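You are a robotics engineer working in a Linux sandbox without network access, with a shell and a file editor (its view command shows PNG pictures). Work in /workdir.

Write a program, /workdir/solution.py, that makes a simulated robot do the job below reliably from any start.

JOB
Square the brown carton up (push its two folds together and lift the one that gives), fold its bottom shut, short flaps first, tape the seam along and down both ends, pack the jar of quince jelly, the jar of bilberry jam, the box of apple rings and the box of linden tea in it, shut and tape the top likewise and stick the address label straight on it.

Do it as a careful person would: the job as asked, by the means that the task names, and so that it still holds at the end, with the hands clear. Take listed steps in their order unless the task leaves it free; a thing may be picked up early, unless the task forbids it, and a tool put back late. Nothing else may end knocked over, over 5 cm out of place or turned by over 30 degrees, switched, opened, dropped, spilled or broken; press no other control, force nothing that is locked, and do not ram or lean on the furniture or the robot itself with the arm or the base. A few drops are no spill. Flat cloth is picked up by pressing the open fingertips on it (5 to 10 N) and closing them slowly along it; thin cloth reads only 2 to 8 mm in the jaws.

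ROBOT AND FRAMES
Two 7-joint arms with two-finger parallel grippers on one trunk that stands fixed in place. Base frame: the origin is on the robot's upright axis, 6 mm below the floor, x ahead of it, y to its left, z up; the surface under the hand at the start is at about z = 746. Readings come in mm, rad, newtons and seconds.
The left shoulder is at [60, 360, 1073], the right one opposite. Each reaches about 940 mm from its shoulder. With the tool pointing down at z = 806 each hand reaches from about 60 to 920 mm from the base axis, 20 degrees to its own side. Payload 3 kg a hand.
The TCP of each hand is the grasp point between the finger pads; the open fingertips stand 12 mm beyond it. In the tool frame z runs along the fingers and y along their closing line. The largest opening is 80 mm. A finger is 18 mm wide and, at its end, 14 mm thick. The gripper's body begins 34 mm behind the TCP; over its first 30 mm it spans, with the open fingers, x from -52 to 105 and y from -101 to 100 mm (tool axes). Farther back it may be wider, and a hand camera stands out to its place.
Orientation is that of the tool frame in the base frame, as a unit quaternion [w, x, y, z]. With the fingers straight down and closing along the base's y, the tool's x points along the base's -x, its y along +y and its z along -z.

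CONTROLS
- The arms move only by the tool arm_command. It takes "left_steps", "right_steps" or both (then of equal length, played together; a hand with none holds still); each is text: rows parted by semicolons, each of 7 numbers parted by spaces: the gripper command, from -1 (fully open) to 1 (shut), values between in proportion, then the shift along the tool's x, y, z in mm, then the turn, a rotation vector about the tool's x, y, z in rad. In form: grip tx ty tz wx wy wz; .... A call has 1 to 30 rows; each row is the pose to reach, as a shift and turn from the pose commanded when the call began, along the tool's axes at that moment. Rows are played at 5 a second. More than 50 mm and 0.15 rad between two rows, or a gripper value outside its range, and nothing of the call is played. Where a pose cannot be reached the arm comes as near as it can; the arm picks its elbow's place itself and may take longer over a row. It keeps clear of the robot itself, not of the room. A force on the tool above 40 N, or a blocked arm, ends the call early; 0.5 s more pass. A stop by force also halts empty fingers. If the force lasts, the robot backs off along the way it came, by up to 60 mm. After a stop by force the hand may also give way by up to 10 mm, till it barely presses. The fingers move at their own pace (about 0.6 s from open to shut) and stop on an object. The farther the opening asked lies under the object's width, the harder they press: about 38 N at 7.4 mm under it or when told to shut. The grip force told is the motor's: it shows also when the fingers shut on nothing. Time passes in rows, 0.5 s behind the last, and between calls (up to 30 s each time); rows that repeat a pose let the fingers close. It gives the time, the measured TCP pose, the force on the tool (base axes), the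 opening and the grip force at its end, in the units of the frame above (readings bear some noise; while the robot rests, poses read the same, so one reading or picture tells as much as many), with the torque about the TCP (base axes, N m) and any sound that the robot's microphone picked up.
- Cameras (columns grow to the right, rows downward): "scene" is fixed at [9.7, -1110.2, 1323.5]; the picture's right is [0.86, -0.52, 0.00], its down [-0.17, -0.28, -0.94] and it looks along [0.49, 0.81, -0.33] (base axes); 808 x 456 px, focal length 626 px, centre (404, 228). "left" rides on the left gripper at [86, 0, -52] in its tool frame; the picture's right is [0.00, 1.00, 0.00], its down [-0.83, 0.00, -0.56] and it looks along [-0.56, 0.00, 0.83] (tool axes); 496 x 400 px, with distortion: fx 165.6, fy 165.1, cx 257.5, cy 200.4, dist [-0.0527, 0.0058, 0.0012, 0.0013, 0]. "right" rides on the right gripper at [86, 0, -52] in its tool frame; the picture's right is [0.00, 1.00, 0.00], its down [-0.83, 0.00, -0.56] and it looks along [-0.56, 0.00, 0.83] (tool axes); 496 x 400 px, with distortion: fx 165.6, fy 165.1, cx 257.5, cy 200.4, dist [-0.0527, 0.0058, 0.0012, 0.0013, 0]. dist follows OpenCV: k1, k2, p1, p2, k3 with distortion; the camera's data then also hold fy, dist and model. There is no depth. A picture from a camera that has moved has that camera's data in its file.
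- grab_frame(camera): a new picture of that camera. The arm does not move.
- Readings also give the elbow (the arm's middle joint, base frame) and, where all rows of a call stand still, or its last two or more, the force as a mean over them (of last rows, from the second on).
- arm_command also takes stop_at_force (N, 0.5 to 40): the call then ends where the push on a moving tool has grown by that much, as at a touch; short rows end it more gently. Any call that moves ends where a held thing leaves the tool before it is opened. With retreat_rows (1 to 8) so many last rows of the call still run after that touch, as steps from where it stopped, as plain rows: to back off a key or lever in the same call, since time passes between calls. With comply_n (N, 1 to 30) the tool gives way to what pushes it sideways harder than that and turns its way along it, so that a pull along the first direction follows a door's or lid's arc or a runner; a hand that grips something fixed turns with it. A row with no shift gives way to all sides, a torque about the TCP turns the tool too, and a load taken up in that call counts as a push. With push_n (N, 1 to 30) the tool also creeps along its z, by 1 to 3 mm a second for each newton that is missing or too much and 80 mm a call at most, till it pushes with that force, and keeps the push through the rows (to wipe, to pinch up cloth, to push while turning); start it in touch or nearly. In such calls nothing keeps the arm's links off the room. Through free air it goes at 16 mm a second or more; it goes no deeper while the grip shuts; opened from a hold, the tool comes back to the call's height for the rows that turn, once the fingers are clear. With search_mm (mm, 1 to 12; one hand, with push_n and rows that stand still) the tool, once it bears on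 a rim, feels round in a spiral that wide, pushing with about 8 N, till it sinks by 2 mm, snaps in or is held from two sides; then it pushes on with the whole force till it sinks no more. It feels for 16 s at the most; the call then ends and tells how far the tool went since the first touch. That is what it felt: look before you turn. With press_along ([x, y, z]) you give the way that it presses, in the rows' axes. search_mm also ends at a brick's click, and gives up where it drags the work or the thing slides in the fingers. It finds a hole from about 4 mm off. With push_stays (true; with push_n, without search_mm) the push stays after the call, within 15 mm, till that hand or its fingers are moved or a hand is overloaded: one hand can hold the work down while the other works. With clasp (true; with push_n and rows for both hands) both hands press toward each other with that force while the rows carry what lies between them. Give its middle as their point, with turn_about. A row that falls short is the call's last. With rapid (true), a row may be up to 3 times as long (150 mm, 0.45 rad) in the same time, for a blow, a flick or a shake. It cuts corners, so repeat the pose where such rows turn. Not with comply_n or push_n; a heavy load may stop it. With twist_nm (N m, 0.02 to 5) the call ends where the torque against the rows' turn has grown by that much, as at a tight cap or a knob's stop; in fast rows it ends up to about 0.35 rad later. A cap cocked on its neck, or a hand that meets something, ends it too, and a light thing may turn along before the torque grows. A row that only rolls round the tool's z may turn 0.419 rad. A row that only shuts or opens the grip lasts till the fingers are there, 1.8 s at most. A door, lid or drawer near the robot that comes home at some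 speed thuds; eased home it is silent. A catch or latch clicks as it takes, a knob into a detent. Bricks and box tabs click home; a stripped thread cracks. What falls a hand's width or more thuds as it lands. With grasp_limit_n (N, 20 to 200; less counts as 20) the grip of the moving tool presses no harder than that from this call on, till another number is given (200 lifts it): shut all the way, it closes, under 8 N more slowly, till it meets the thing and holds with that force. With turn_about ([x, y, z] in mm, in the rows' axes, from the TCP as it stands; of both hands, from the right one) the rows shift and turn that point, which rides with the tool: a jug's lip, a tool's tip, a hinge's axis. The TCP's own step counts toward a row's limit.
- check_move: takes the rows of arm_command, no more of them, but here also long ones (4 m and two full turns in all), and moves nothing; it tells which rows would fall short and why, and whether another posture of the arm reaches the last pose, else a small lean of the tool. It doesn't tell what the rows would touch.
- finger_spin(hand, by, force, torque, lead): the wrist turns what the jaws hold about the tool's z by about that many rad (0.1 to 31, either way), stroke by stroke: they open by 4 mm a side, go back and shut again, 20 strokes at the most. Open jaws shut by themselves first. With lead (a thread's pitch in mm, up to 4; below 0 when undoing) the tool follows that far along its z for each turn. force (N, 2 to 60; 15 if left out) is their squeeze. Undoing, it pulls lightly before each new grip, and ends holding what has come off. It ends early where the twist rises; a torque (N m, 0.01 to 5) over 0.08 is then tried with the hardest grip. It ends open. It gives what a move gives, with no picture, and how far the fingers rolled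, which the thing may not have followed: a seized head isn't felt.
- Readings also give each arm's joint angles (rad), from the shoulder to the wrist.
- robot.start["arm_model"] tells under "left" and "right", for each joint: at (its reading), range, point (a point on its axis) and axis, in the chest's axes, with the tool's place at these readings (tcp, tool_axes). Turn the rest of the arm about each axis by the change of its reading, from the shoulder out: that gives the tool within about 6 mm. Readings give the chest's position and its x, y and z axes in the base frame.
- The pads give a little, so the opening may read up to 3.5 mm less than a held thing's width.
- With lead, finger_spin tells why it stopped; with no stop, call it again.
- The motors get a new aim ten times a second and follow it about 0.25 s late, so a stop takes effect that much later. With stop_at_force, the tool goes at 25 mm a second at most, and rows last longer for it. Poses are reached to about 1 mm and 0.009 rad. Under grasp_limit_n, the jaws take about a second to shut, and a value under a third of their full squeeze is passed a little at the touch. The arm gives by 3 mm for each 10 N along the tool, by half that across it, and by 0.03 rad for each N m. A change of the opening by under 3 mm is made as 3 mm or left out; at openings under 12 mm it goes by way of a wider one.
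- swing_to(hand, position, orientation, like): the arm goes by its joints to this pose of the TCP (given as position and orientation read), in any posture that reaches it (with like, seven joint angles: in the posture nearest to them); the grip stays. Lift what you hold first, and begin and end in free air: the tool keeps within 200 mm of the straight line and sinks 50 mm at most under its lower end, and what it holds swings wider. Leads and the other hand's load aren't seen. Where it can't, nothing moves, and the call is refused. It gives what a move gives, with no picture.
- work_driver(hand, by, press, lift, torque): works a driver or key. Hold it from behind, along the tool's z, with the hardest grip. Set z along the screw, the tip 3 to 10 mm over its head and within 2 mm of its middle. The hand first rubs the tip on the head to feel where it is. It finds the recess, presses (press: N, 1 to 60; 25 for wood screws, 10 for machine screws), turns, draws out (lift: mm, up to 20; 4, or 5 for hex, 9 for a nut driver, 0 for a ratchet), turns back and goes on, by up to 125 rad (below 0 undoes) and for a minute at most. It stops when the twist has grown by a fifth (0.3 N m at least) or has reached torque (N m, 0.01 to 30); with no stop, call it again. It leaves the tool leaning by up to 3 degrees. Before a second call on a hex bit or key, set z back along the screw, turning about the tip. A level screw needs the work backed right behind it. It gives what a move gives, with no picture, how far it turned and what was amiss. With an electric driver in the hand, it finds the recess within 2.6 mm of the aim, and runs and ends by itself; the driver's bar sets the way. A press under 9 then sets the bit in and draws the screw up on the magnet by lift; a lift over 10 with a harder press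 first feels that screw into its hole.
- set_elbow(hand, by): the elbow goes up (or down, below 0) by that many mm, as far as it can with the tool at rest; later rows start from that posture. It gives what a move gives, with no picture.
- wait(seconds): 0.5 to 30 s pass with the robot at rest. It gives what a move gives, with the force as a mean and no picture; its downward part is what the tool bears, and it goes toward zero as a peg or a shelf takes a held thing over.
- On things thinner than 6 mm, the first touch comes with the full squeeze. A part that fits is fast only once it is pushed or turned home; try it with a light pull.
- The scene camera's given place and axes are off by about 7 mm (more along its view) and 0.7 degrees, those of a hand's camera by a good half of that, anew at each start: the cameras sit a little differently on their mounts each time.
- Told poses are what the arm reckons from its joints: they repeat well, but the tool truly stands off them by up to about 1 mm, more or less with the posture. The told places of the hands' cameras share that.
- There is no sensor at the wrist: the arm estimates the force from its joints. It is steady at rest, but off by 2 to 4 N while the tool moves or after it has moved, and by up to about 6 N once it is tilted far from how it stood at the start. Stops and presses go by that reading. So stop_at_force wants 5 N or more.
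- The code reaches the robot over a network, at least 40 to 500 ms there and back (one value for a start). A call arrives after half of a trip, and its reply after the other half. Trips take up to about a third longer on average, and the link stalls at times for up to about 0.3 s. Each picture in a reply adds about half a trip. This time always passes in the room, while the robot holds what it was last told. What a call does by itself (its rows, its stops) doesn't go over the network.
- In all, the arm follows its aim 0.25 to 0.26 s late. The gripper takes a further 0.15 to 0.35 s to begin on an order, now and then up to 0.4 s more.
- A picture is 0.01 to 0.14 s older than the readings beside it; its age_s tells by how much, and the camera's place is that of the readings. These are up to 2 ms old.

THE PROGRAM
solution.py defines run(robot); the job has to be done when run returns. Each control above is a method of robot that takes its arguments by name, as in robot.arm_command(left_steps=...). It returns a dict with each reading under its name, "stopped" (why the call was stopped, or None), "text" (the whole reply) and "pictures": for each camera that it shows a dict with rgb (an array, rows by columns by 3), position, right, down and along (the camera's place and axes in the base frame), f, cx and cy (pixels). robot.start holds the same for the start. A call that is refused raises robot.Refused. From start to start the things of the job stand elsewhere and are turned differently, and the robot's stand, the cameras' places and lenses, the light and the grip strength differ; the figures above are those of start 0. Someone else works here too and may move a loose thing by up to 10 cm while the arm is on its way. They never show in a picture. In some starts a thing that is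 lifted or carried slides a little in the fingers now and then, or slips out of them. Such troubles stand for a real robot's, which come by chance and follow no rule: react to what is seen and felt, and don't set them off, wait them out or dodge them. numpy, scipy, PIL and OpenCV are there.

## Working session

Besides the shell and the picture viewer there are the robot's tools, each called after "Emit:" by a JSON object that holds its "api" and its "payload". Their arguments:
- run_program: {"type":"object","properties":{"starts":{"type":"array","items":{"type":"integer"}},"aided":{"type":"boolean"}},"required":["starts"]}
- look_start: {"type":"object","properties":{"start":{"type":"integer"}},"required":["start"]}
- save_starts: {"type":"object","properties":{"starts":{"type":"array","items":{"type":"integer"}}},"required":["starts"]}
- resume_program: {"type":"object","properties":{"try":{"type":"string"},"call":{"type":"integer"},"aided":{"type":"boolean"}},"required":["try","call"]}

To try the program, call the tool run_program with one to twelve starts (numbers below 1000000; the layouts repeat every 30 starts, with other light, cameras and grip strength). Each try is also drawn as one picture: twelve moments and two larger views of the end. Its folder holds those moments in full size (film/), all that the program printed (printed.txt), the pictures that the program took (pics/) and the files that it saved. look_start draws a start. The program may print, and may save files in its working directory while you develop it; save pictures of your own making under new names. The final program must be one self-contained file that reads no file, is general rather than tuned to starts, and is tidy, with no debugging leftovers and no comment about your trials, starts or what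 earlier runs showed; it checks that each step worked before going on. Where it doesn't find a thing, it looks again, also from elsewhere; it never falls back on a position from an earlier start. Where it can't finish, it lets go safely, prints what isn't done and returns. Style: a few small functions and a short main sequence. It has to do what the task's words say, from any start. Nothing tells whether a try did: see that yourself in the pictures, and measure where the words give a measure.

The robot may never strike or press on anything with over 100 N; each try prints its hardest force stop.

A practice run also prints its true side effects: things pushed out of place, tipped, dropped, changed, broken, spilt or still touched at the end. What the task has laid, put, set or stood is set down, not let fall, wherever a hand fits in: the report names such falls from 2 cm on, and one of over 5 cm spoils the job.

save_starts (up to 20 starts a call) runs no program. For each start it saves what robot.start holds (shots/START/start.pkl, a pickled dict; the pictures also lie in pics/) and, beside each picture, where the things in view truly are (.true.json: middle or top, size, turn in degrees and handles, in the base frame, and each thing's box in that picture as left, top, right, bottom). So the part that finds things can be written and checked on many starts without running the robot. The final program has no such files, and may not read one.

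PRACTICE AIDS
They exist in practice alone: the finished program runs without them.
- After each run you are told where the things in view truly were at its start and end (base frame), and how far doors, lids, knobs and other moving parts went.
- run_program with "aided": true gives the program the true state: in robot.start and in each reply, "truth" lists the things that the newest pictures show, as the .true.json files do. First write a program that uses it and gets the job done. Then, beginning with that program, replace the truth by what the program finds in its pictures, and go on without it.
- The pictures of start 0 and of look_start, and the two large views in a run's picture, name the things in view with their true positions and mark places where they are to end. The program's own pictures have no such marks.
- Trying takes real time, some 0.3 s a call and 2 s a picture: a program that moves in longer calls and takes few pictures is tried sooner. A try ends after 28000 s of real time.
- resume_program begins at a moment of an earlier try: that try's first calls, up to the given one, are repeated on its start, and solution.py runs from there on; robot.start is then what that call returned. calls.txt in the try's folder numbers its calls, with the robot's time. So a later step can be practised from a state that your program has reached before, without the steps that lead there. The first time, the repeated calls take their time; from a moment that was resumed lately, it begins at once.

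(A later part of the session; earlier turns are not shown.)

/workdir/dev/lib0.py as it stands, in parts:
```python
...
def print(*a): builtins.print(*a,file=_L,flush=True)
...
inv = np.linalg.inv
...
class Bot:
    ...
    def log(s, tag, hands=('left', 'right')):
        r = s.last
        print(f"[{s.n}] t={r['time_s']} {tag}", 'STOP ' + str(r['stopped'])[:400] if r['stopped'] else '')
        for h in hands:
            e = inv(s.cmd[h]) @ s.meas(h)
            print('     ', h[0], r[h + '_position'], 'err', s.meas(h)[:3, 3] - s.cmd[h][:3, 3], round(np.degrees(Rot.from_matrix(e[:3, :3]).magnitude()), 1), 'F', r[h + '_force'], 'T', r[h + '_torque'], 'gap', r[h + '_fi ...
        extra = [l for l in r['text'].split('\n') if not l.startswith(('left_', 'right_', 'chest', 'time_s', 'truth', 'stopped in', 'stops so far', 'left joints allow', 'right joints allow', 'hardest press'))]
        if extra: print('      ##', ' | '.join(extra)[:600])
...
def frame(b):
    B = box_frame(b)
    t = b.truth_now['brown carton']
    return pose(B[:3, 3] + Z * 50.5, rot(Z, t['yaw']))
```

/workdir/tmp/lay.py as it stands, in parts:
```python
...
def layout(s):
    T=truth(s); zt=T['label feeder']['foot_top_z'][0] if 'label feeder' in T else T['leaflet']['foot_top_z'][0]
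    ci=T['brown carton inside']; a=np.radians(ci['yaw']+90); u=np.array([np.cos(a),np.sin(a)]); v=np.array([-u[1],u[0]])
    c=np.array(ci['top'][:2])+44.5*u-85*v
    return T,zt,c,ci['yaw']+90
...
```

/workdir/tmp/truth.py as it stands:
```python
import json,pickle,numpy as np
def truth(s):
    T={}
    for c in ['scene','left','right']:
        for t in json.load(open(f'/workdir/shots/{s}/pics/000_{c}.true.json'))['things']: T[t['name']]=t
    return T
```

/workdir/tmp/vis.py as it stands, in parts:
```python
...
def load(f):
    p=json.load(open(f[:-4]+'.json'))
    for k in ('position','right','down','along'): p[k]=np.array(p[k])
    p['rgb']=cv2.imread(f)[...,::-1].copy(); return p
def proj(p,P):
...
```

View /workdir/tmp/m.png

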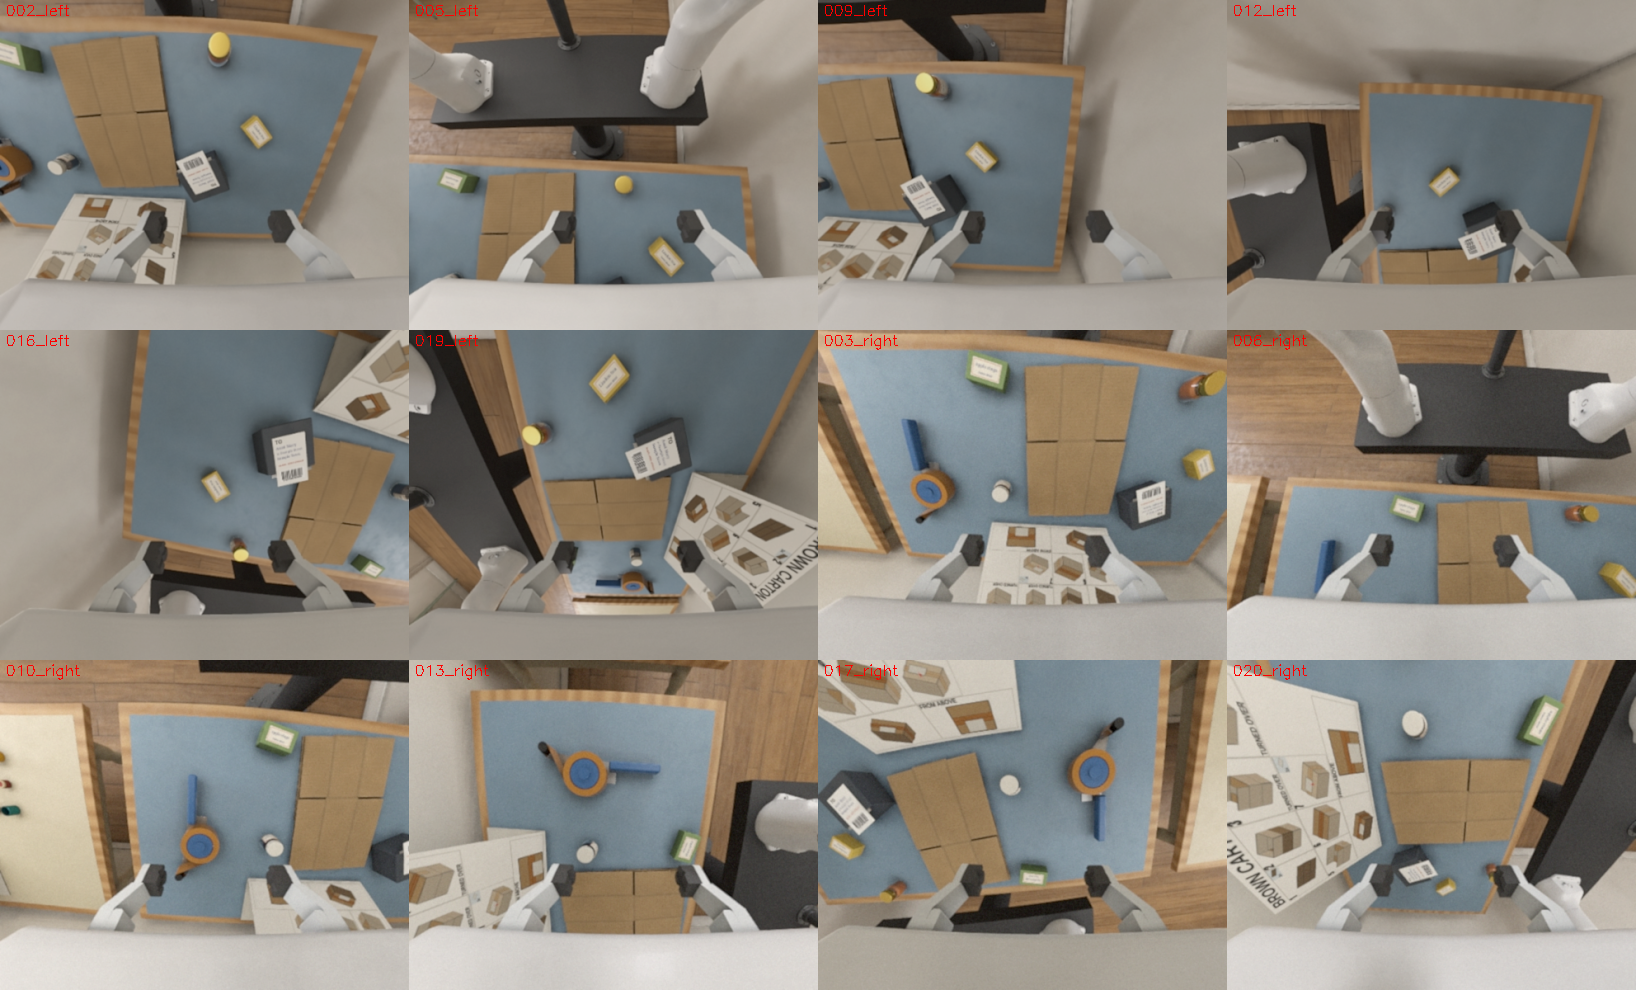

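```bash
cd /workdir/tmp && sed -i "s/zt=T\['label feeder'\].*/zt=min(t['foot_top_z'][0] for t in T.values() if 'foot_top_z' in t)/" lay.py && python3 lay.py
```

```text
(no output)
```

View /workdir/tmp/m.png

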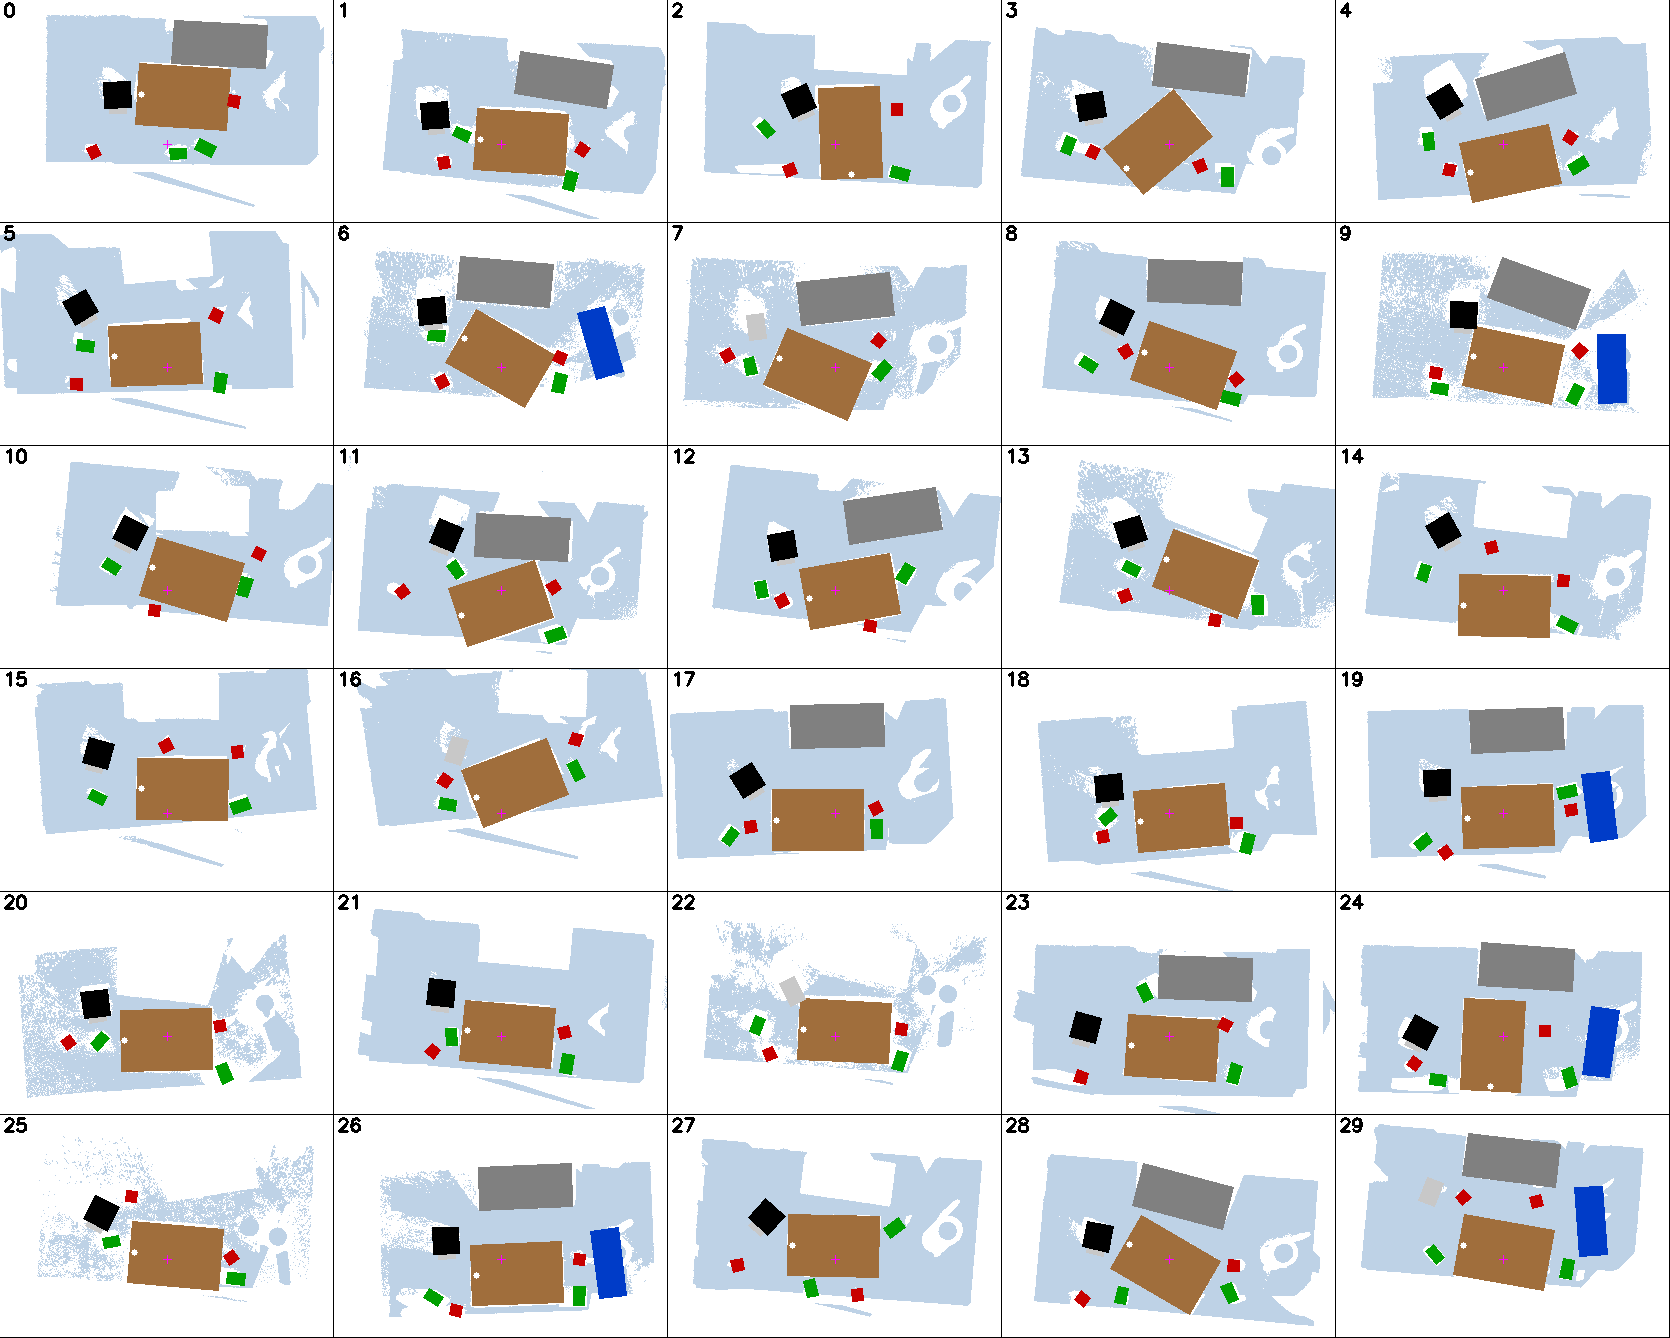

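```bash
cd /workdir/tmp && cat > col.py <<'EOF'
from lay import *
import collections
np.set_printoptions(precision=2,suppress=True,linewidth=200)
D=collections.defaultdict(list)
for s in range(30):
    T,zt,c,yaw=layout(s)
    for cam in('left','right'):
        p=load(f'/workdir/shots/{s}/pics/000_{cam}.png'); im=p['rgb'].astype(float)
        wh=np.median(im[350:,100:400].reshape(-1,3),0)
        f=lambda c:np.array([np.log(c[0]/c[1]),np.log(c[1]/c[2]),np.log(c.mean())])
        D['hand'].append(f(wh))
        def samp(P):
            u,v=proj(p,np.array(P,float)); ok=(u>5)&(u<490)&(v>5)&((v<240)|((v<325)&(u>220)&(u<305)))
            if ok.mean()<.3: return None
            return np.median(im[v[ok].astype(int),u[ok].astype(int)],0)+1
        tab=samp([(x,y,zt) for x in range(450,900,20) for y in (range(200,560,20) if cam=='left' else range(-600,-300,20))])
        if tab is None: continue
        D['table abs'].append(f(tab)); D['table-hand'].append(f(tab)-f(wh))
        def add(n,P):
            v=samp(P)
            if v is not None: D[n].append(np.r_[f(v)-f(tab),f(v)-f(wh)])
        def loc(t,P):
            a=np.radians(t['yaw']);R=np.array([[np.cos(a),-np.sin(a),0],[np.sin(a),np.cos(a),0],[0,0,1]]); return np.array(P)@R.T+[*t['centre'][:2],zt]
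        add('card',[(c[0]+x,c[1]+y,zt+12) for x in range(-90,90,10) for y in range(-90,90,10)])
        for n,t in T.items():
            if n[:3]=='jar': add(n,loc(t,[(x,y,62) for x in(-8,0,8) for y in(-8,0,8)]))
            if n[:3]=='box':
                add(n+' mid',loc(t,[(x,y,t['size'][2]) for x in(-8,0,8) for y in(-18,0,18)]))
                add(n,loc(t,[(x*(t['size'][0]/2-4),y,t['size'][2]) for x in(-1,1) for y in(-28,-14,0,14,28)]))
            if n[:3]=='add': add(n,loc(t,[(x,y,75) for x in(-33,33) for y in range(-40,41,10)]))
            if n[:3]=='lab': add(n,loc(t,[(x,y,73) for x in(-50,50) for y in range(-40,41,10)]))
            if n[:3]=='blu':
                add('hub',loc(t,[(38+x,9.5+y,58) for x in(-20,20) for y in (-20,0,20)]));add('roll',loc(t,[(38+45*np.cos(a),9.5+45*np.sin(a),54) for a in range(7)]))
for n,v in D.items():
    v=np.array(v); print(n.ljust(24),len(v),np.median(v,0),'sd',1.48*np.median(abs(v-np.median(v,0)),0), 'rng', np.ptp(v,axis=0)[:3])
print([truth(s)['address label']['centre'][:2]+[truth(s)['address label']['yaw']] for s in range(30) if 'address label' in truth(s)])
EOF
python3 col.py; cd ..; python3 - <<'EOF'
import cv2,numpy as np
a=[cv2.resize(cv2.imread(f'/workdir/runs/034_start{s}/pics/{n}.png')[:340],None,fx=1.7,fy=1.7,interpolation=cv2.INTER_CUBIC) for s,n in((0,'003_right'),(1,'002_left'),(3,'017_right'),(3,'019_left'))]
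cv2.imwrite('/workdir/tmp/m.png',np.vstack([np.hstack(a[:2]),np.hstack(a[2:])]))
EOF
```

```text
hand                     60 [0.06 0.08 4.97] sd [0.03 0.04 0.17] rng [0.15 0.18 0.84]
table abs                60 [-0.14 -0.05  4.52] sd [0.03 0.04 0.17] rng [0.25 0.21 0.74]
table-hand               60 [-0.2  -0.13 -0.46] sd [0.02 0.02 0.16] rng [0.17 0.18 0.75]
card                     60 [ 0.43  0.53 -0.05  0.23  0.39 -0.47] sd [0.02 0.02 0.12 0.01 0.02 0.1 ] rng [0.19 0.18 0.38]
jar of quince jelly      33 [ 0.42  1.14  0.03  0.22  1.   -0.42] sd [0.03 0.06 0.11 0.01 0.07 0.14] rng [0.19 0.39 1.05]
jar of bilberry jam      39 [ 0.19  0.18  0.62 -0.    0.03  0.23] sd [0.02 0.02 0.09 0.01 0.02 0.11] rng [0.2  0.2  0.42]
box of apple rings mid   30 [0.2  0.18 0.69 0.   0.05 0.29] sd [0.03 0.03 0.09 0.01 0.02 0.15] rng [0.18 0.2  0.37]
box of apple rings       31 [ 0.01  0.51  0.02 -0.18  0.39 -0.35] sd [0.05 0.11 0.08 0.04 0.08 0.21] rng [0.31 0.53 1.61]
box of linden tea mid    45 [0.22 0.2  0.64 0.03 0.07 0.17] sd [0.02 0.03 0.09 0.02 0.03 0.14] rng [0.21 0.14 0.51]
box of linden tea        45 [ 0.33  0.65  0.27  0.14  0.52 -0.21] sd [0.03 0.19 0.11 0.02 0.17 0.16] rng [0.22 1.03 0.64]
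address label            52 [ 0.19  0.14  0.7  -0.01  0.    0.18] sd [0.02 0.02 0.14 0.01 0.02 0.15] rng [0.21 0.2  1.85]
label feeder             46 [ 0.12  0.06 -0.74 -0.07 -0.07 -1.21] sd [0.03 0.02 0.13 0.02 0.02 0.1 ] rng [0.19 0.09 1.27]
hub                      7 [-0.3  -0.3  -0.28 -0.48 -0.46 -0.63] sd [0.05 0.04 0.05 0.06 0.05 0.09] rng [0.4  0.3  0.18]
roll                     7 [ 0.61  0.93 -0.12  0.42  0.78 -0.47] sd [0.03 0.04 0.05 0.01 0.04 0.05] rng [0.16 0.64 0.24]
[[699.0, 223.0, -88.0], [606.0, 296.0, -85.0], [675.0, 151.0, -67.0], [650.0, 348.0, -81.0], [673.0, 248.0, -59.0], [751.0, 377.0, -59.0], [730.0, 309.0, -85.0], [686.0, 355.0, -83.0], [703.0, 247.0, -115.0], [713.0, 178.0, -92.0], [738.0, 176.0, -117.0], [726.0, 256.0, -112.0], [676.0, 232.0, -80.0], [742.0, 166.0, -72.0], [747.0, 255.0, -60.0], [746.0, 316.0, -105.0], [785.0, 201.0, -107.0], [628.0, 380.0, -58.0], [591.0, 269.0, -85.0], [614.0, 296.0, -88.0], [623.0, 318.0, -82.0], [672.0, 272.0, -95.0], [705.0, 192.0, -64.0], [517.0, 383.0, -105.0], [499.0, 383.0, -119.0], [687.0, 307.0, -117.0], [561.0, 247.0, -88.0], [673.0, 325.0, -133.0], [580.0, 324.0, -101.0], [806.0, 325.0, -112.0]][ WARN:0@0.033] global loadsave.cpp:275 findDecoder imread_('/workdir/runs/034_start3/pics/019_left.png'): can't open/read file: check file path/integrity
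Traceback (most recent call last):
  File "<stdin>", line 2, in <module>
TypeError: 'NoneType' object is not subscriptable
```

View /workdir/tmp/m.png

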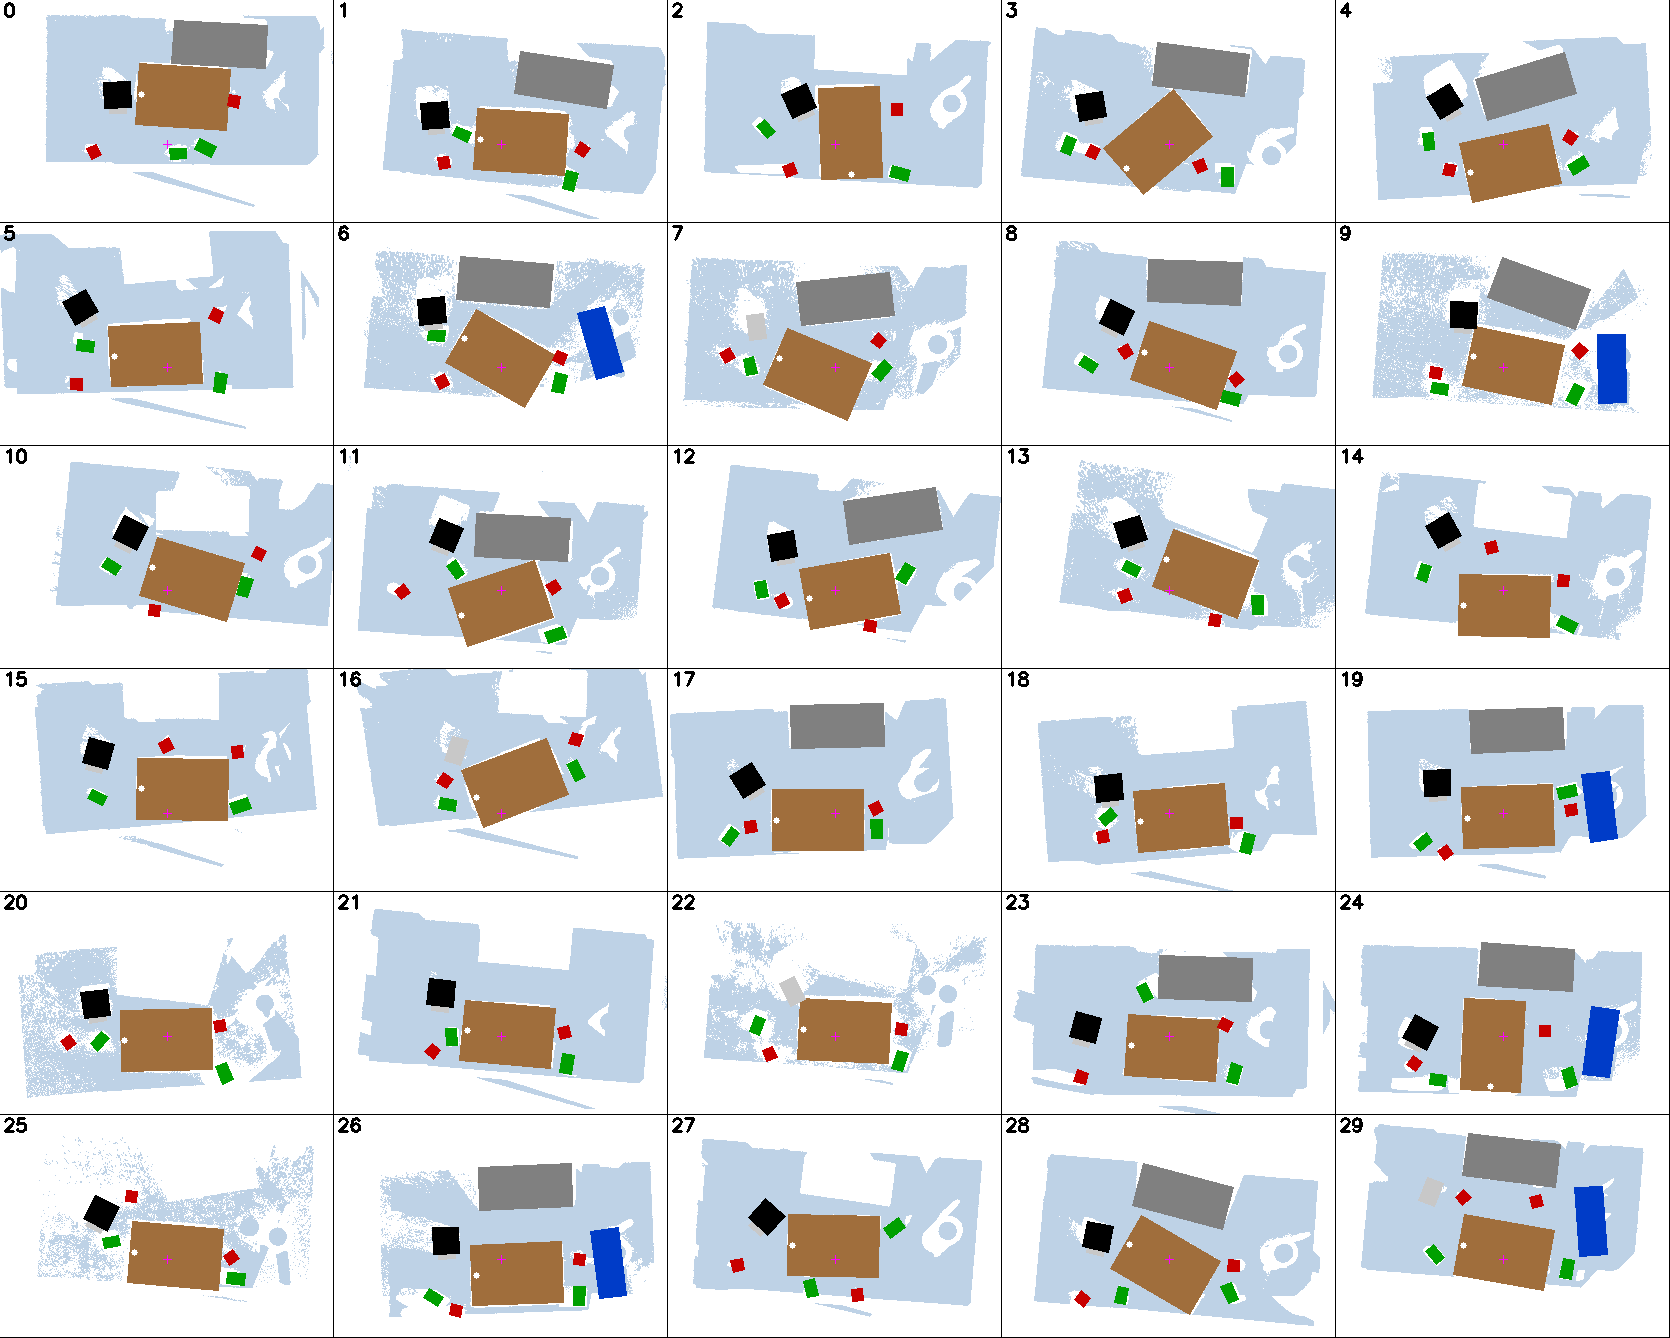

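```bash
mkdir -p /workdir/src && cd /workdir && cat > src/a_geo.py <<'EOF'
"""Erect a flat carton, tape its bottom, pack it, tape its top and label it.

Lengths are in mm, angles in degrees, and poses are 4 x 4 matrices in the base frame.
"""
import itertools

import cv2
import numpy as np
from numpy.linalg import inv, norm
from scipy.optimize import least_squares
from scipy.spatial.transform import Rotation

# ------------------------------------------------------------------ geometry

X, Y, Z = np.eye(3)
SIDE = {'left': 1, 'right': -1}


def sin(deg):
    return np.sin(np.radians(deg))


def cos(deg):
    return np.cos(np.radians(deg))


def wrap(deg, period=360):
    return (deg + period / 2) % period - period / 2


def shift(x=0.0, y=0.0, z=0.0):
    pose = np.eye(4)
    pose[:3, 3] = x, y, z
    return pose


def turn(axis, deg):
    pose = np.eye(4)
    pose[:3, :3] = Rotation.from_rotvec(np.radians(deg) * np.asarray(axis)).as_matrix()
    return pose


def level(x, y, z, yaw):
    """An upright frame at a point."""
    return shift(x, y, z) @ turn(Z, yaw)


def above(pose, height):
    return shift(z=height) @ pose


def yaw_of(pose):
    return np.degrees(np.arctan2(pose[1, 0], pose[0, 0]))


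def apply(pose, points):
    return np.asarray(points, float) @ pose[:3, :3].T + pose[:3, 3]


def step(start, end):
    """The shift and the rotation vector (rad) from one pose to another, in the axes of the first."""
    change = inv(start) @ end
    return change[:3, 3], Rotation.from_matrix(change[:3, :3]).as_rotvec()


def between(start, end, part):
    move, spin = step(start, end)
    return start @ shift(*move * part) @ turn(spin, np.degrees(part))


def apart(a, b, lever=100):
    """How far two poses differ, with a turn counted at the given lever."""
    move, spin = step(a, b)
    return norm(move) + lever * norm(spin)


def grid(*axes):
    """All combinations of the given coordinates, one point a row."""
    return np.array(list(itertools.product(*axes)), float)


def disc(x, y, radius, *heights):
    return np.array([(x + radius * cos(a), y + radius * sin(a), z) for z in heights for a in range(0, 360, 15)])


EOF
cd tmp && rm -f m.png && cat > c2.py <<'EOF'
from vis import *
import glob
C=dict(table=(-.22,-.16,-.45),card=(.23,.41,-.45),gold=(.18,.85,-.3),white=(0,.03,.1),green=(-.2,.42,-.35),black=(-.07,-.07,-1.3),blue=(-.52,-.48,-.6),tape=(.44,.78,-.5))
show=np.array([(230,200,170),(60,110,160),(0,230,255),(255,255,255),(0,200,0),(0,0,0),(255,0,0),(0,100,255)],'u1')
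ims=[]
for s,i in((0,3),(1,2),(3,11),(3,12)):
    f=[f for f in sorted(glob.glob(f'/workdir/runs/034_start{s}/pics/*.png')) if 'scene' not in f][i]
    p=load(f); im=cv2.GaussianBlur(p['rgb'].astype('f4'),(0,0),.6)+2
    l=np.log(im/np.median(im[350:,100:400].reshape(-1,3),0))
    F=np.dstack([l[...,0]-l[...,1],l[...,1]-l[...,2],l.mean(2)])
    d=((F[:,:,None]-np.array(list(C.values())))*[1,.7,.15])**2
    k=d.sum(3).argmin(2)
    print(np.median(F[k==0],0),np.median(F[k==1],0),np.median(im[350:,100:400].reshape(-1,3),0))
    ims.append(np.vstack([p['rgb'][:340,:,::-1],show[k][:340]]))
cv2.imwrite('m.png',np.hstack(ims))
EOF
python3 c2.py
```

```text
[-0.18467909 -0.12204769 -0.43722773] [ 0.23985028  0.34987533 -0.5798796 ] [178.58217 172.02292 158.08405]
[-0.18327999 -0.11240041 -0.7239671 ] [ 0.2599852   0.41152138 -0.7678251 ] [178.18623 172.08899 159.21927]
[-0.20517305 -0.17892557 -0.34437513] [ 0.2186117   0.32756475 -0.46101403] [166.06787 156.69319 138.34503]
[-0.20266736 -0.15966056 -0.44557098] [ 0.2248272   0.36124733 -0.4567685 ] [149.80792 137.08554 120.31562]
```

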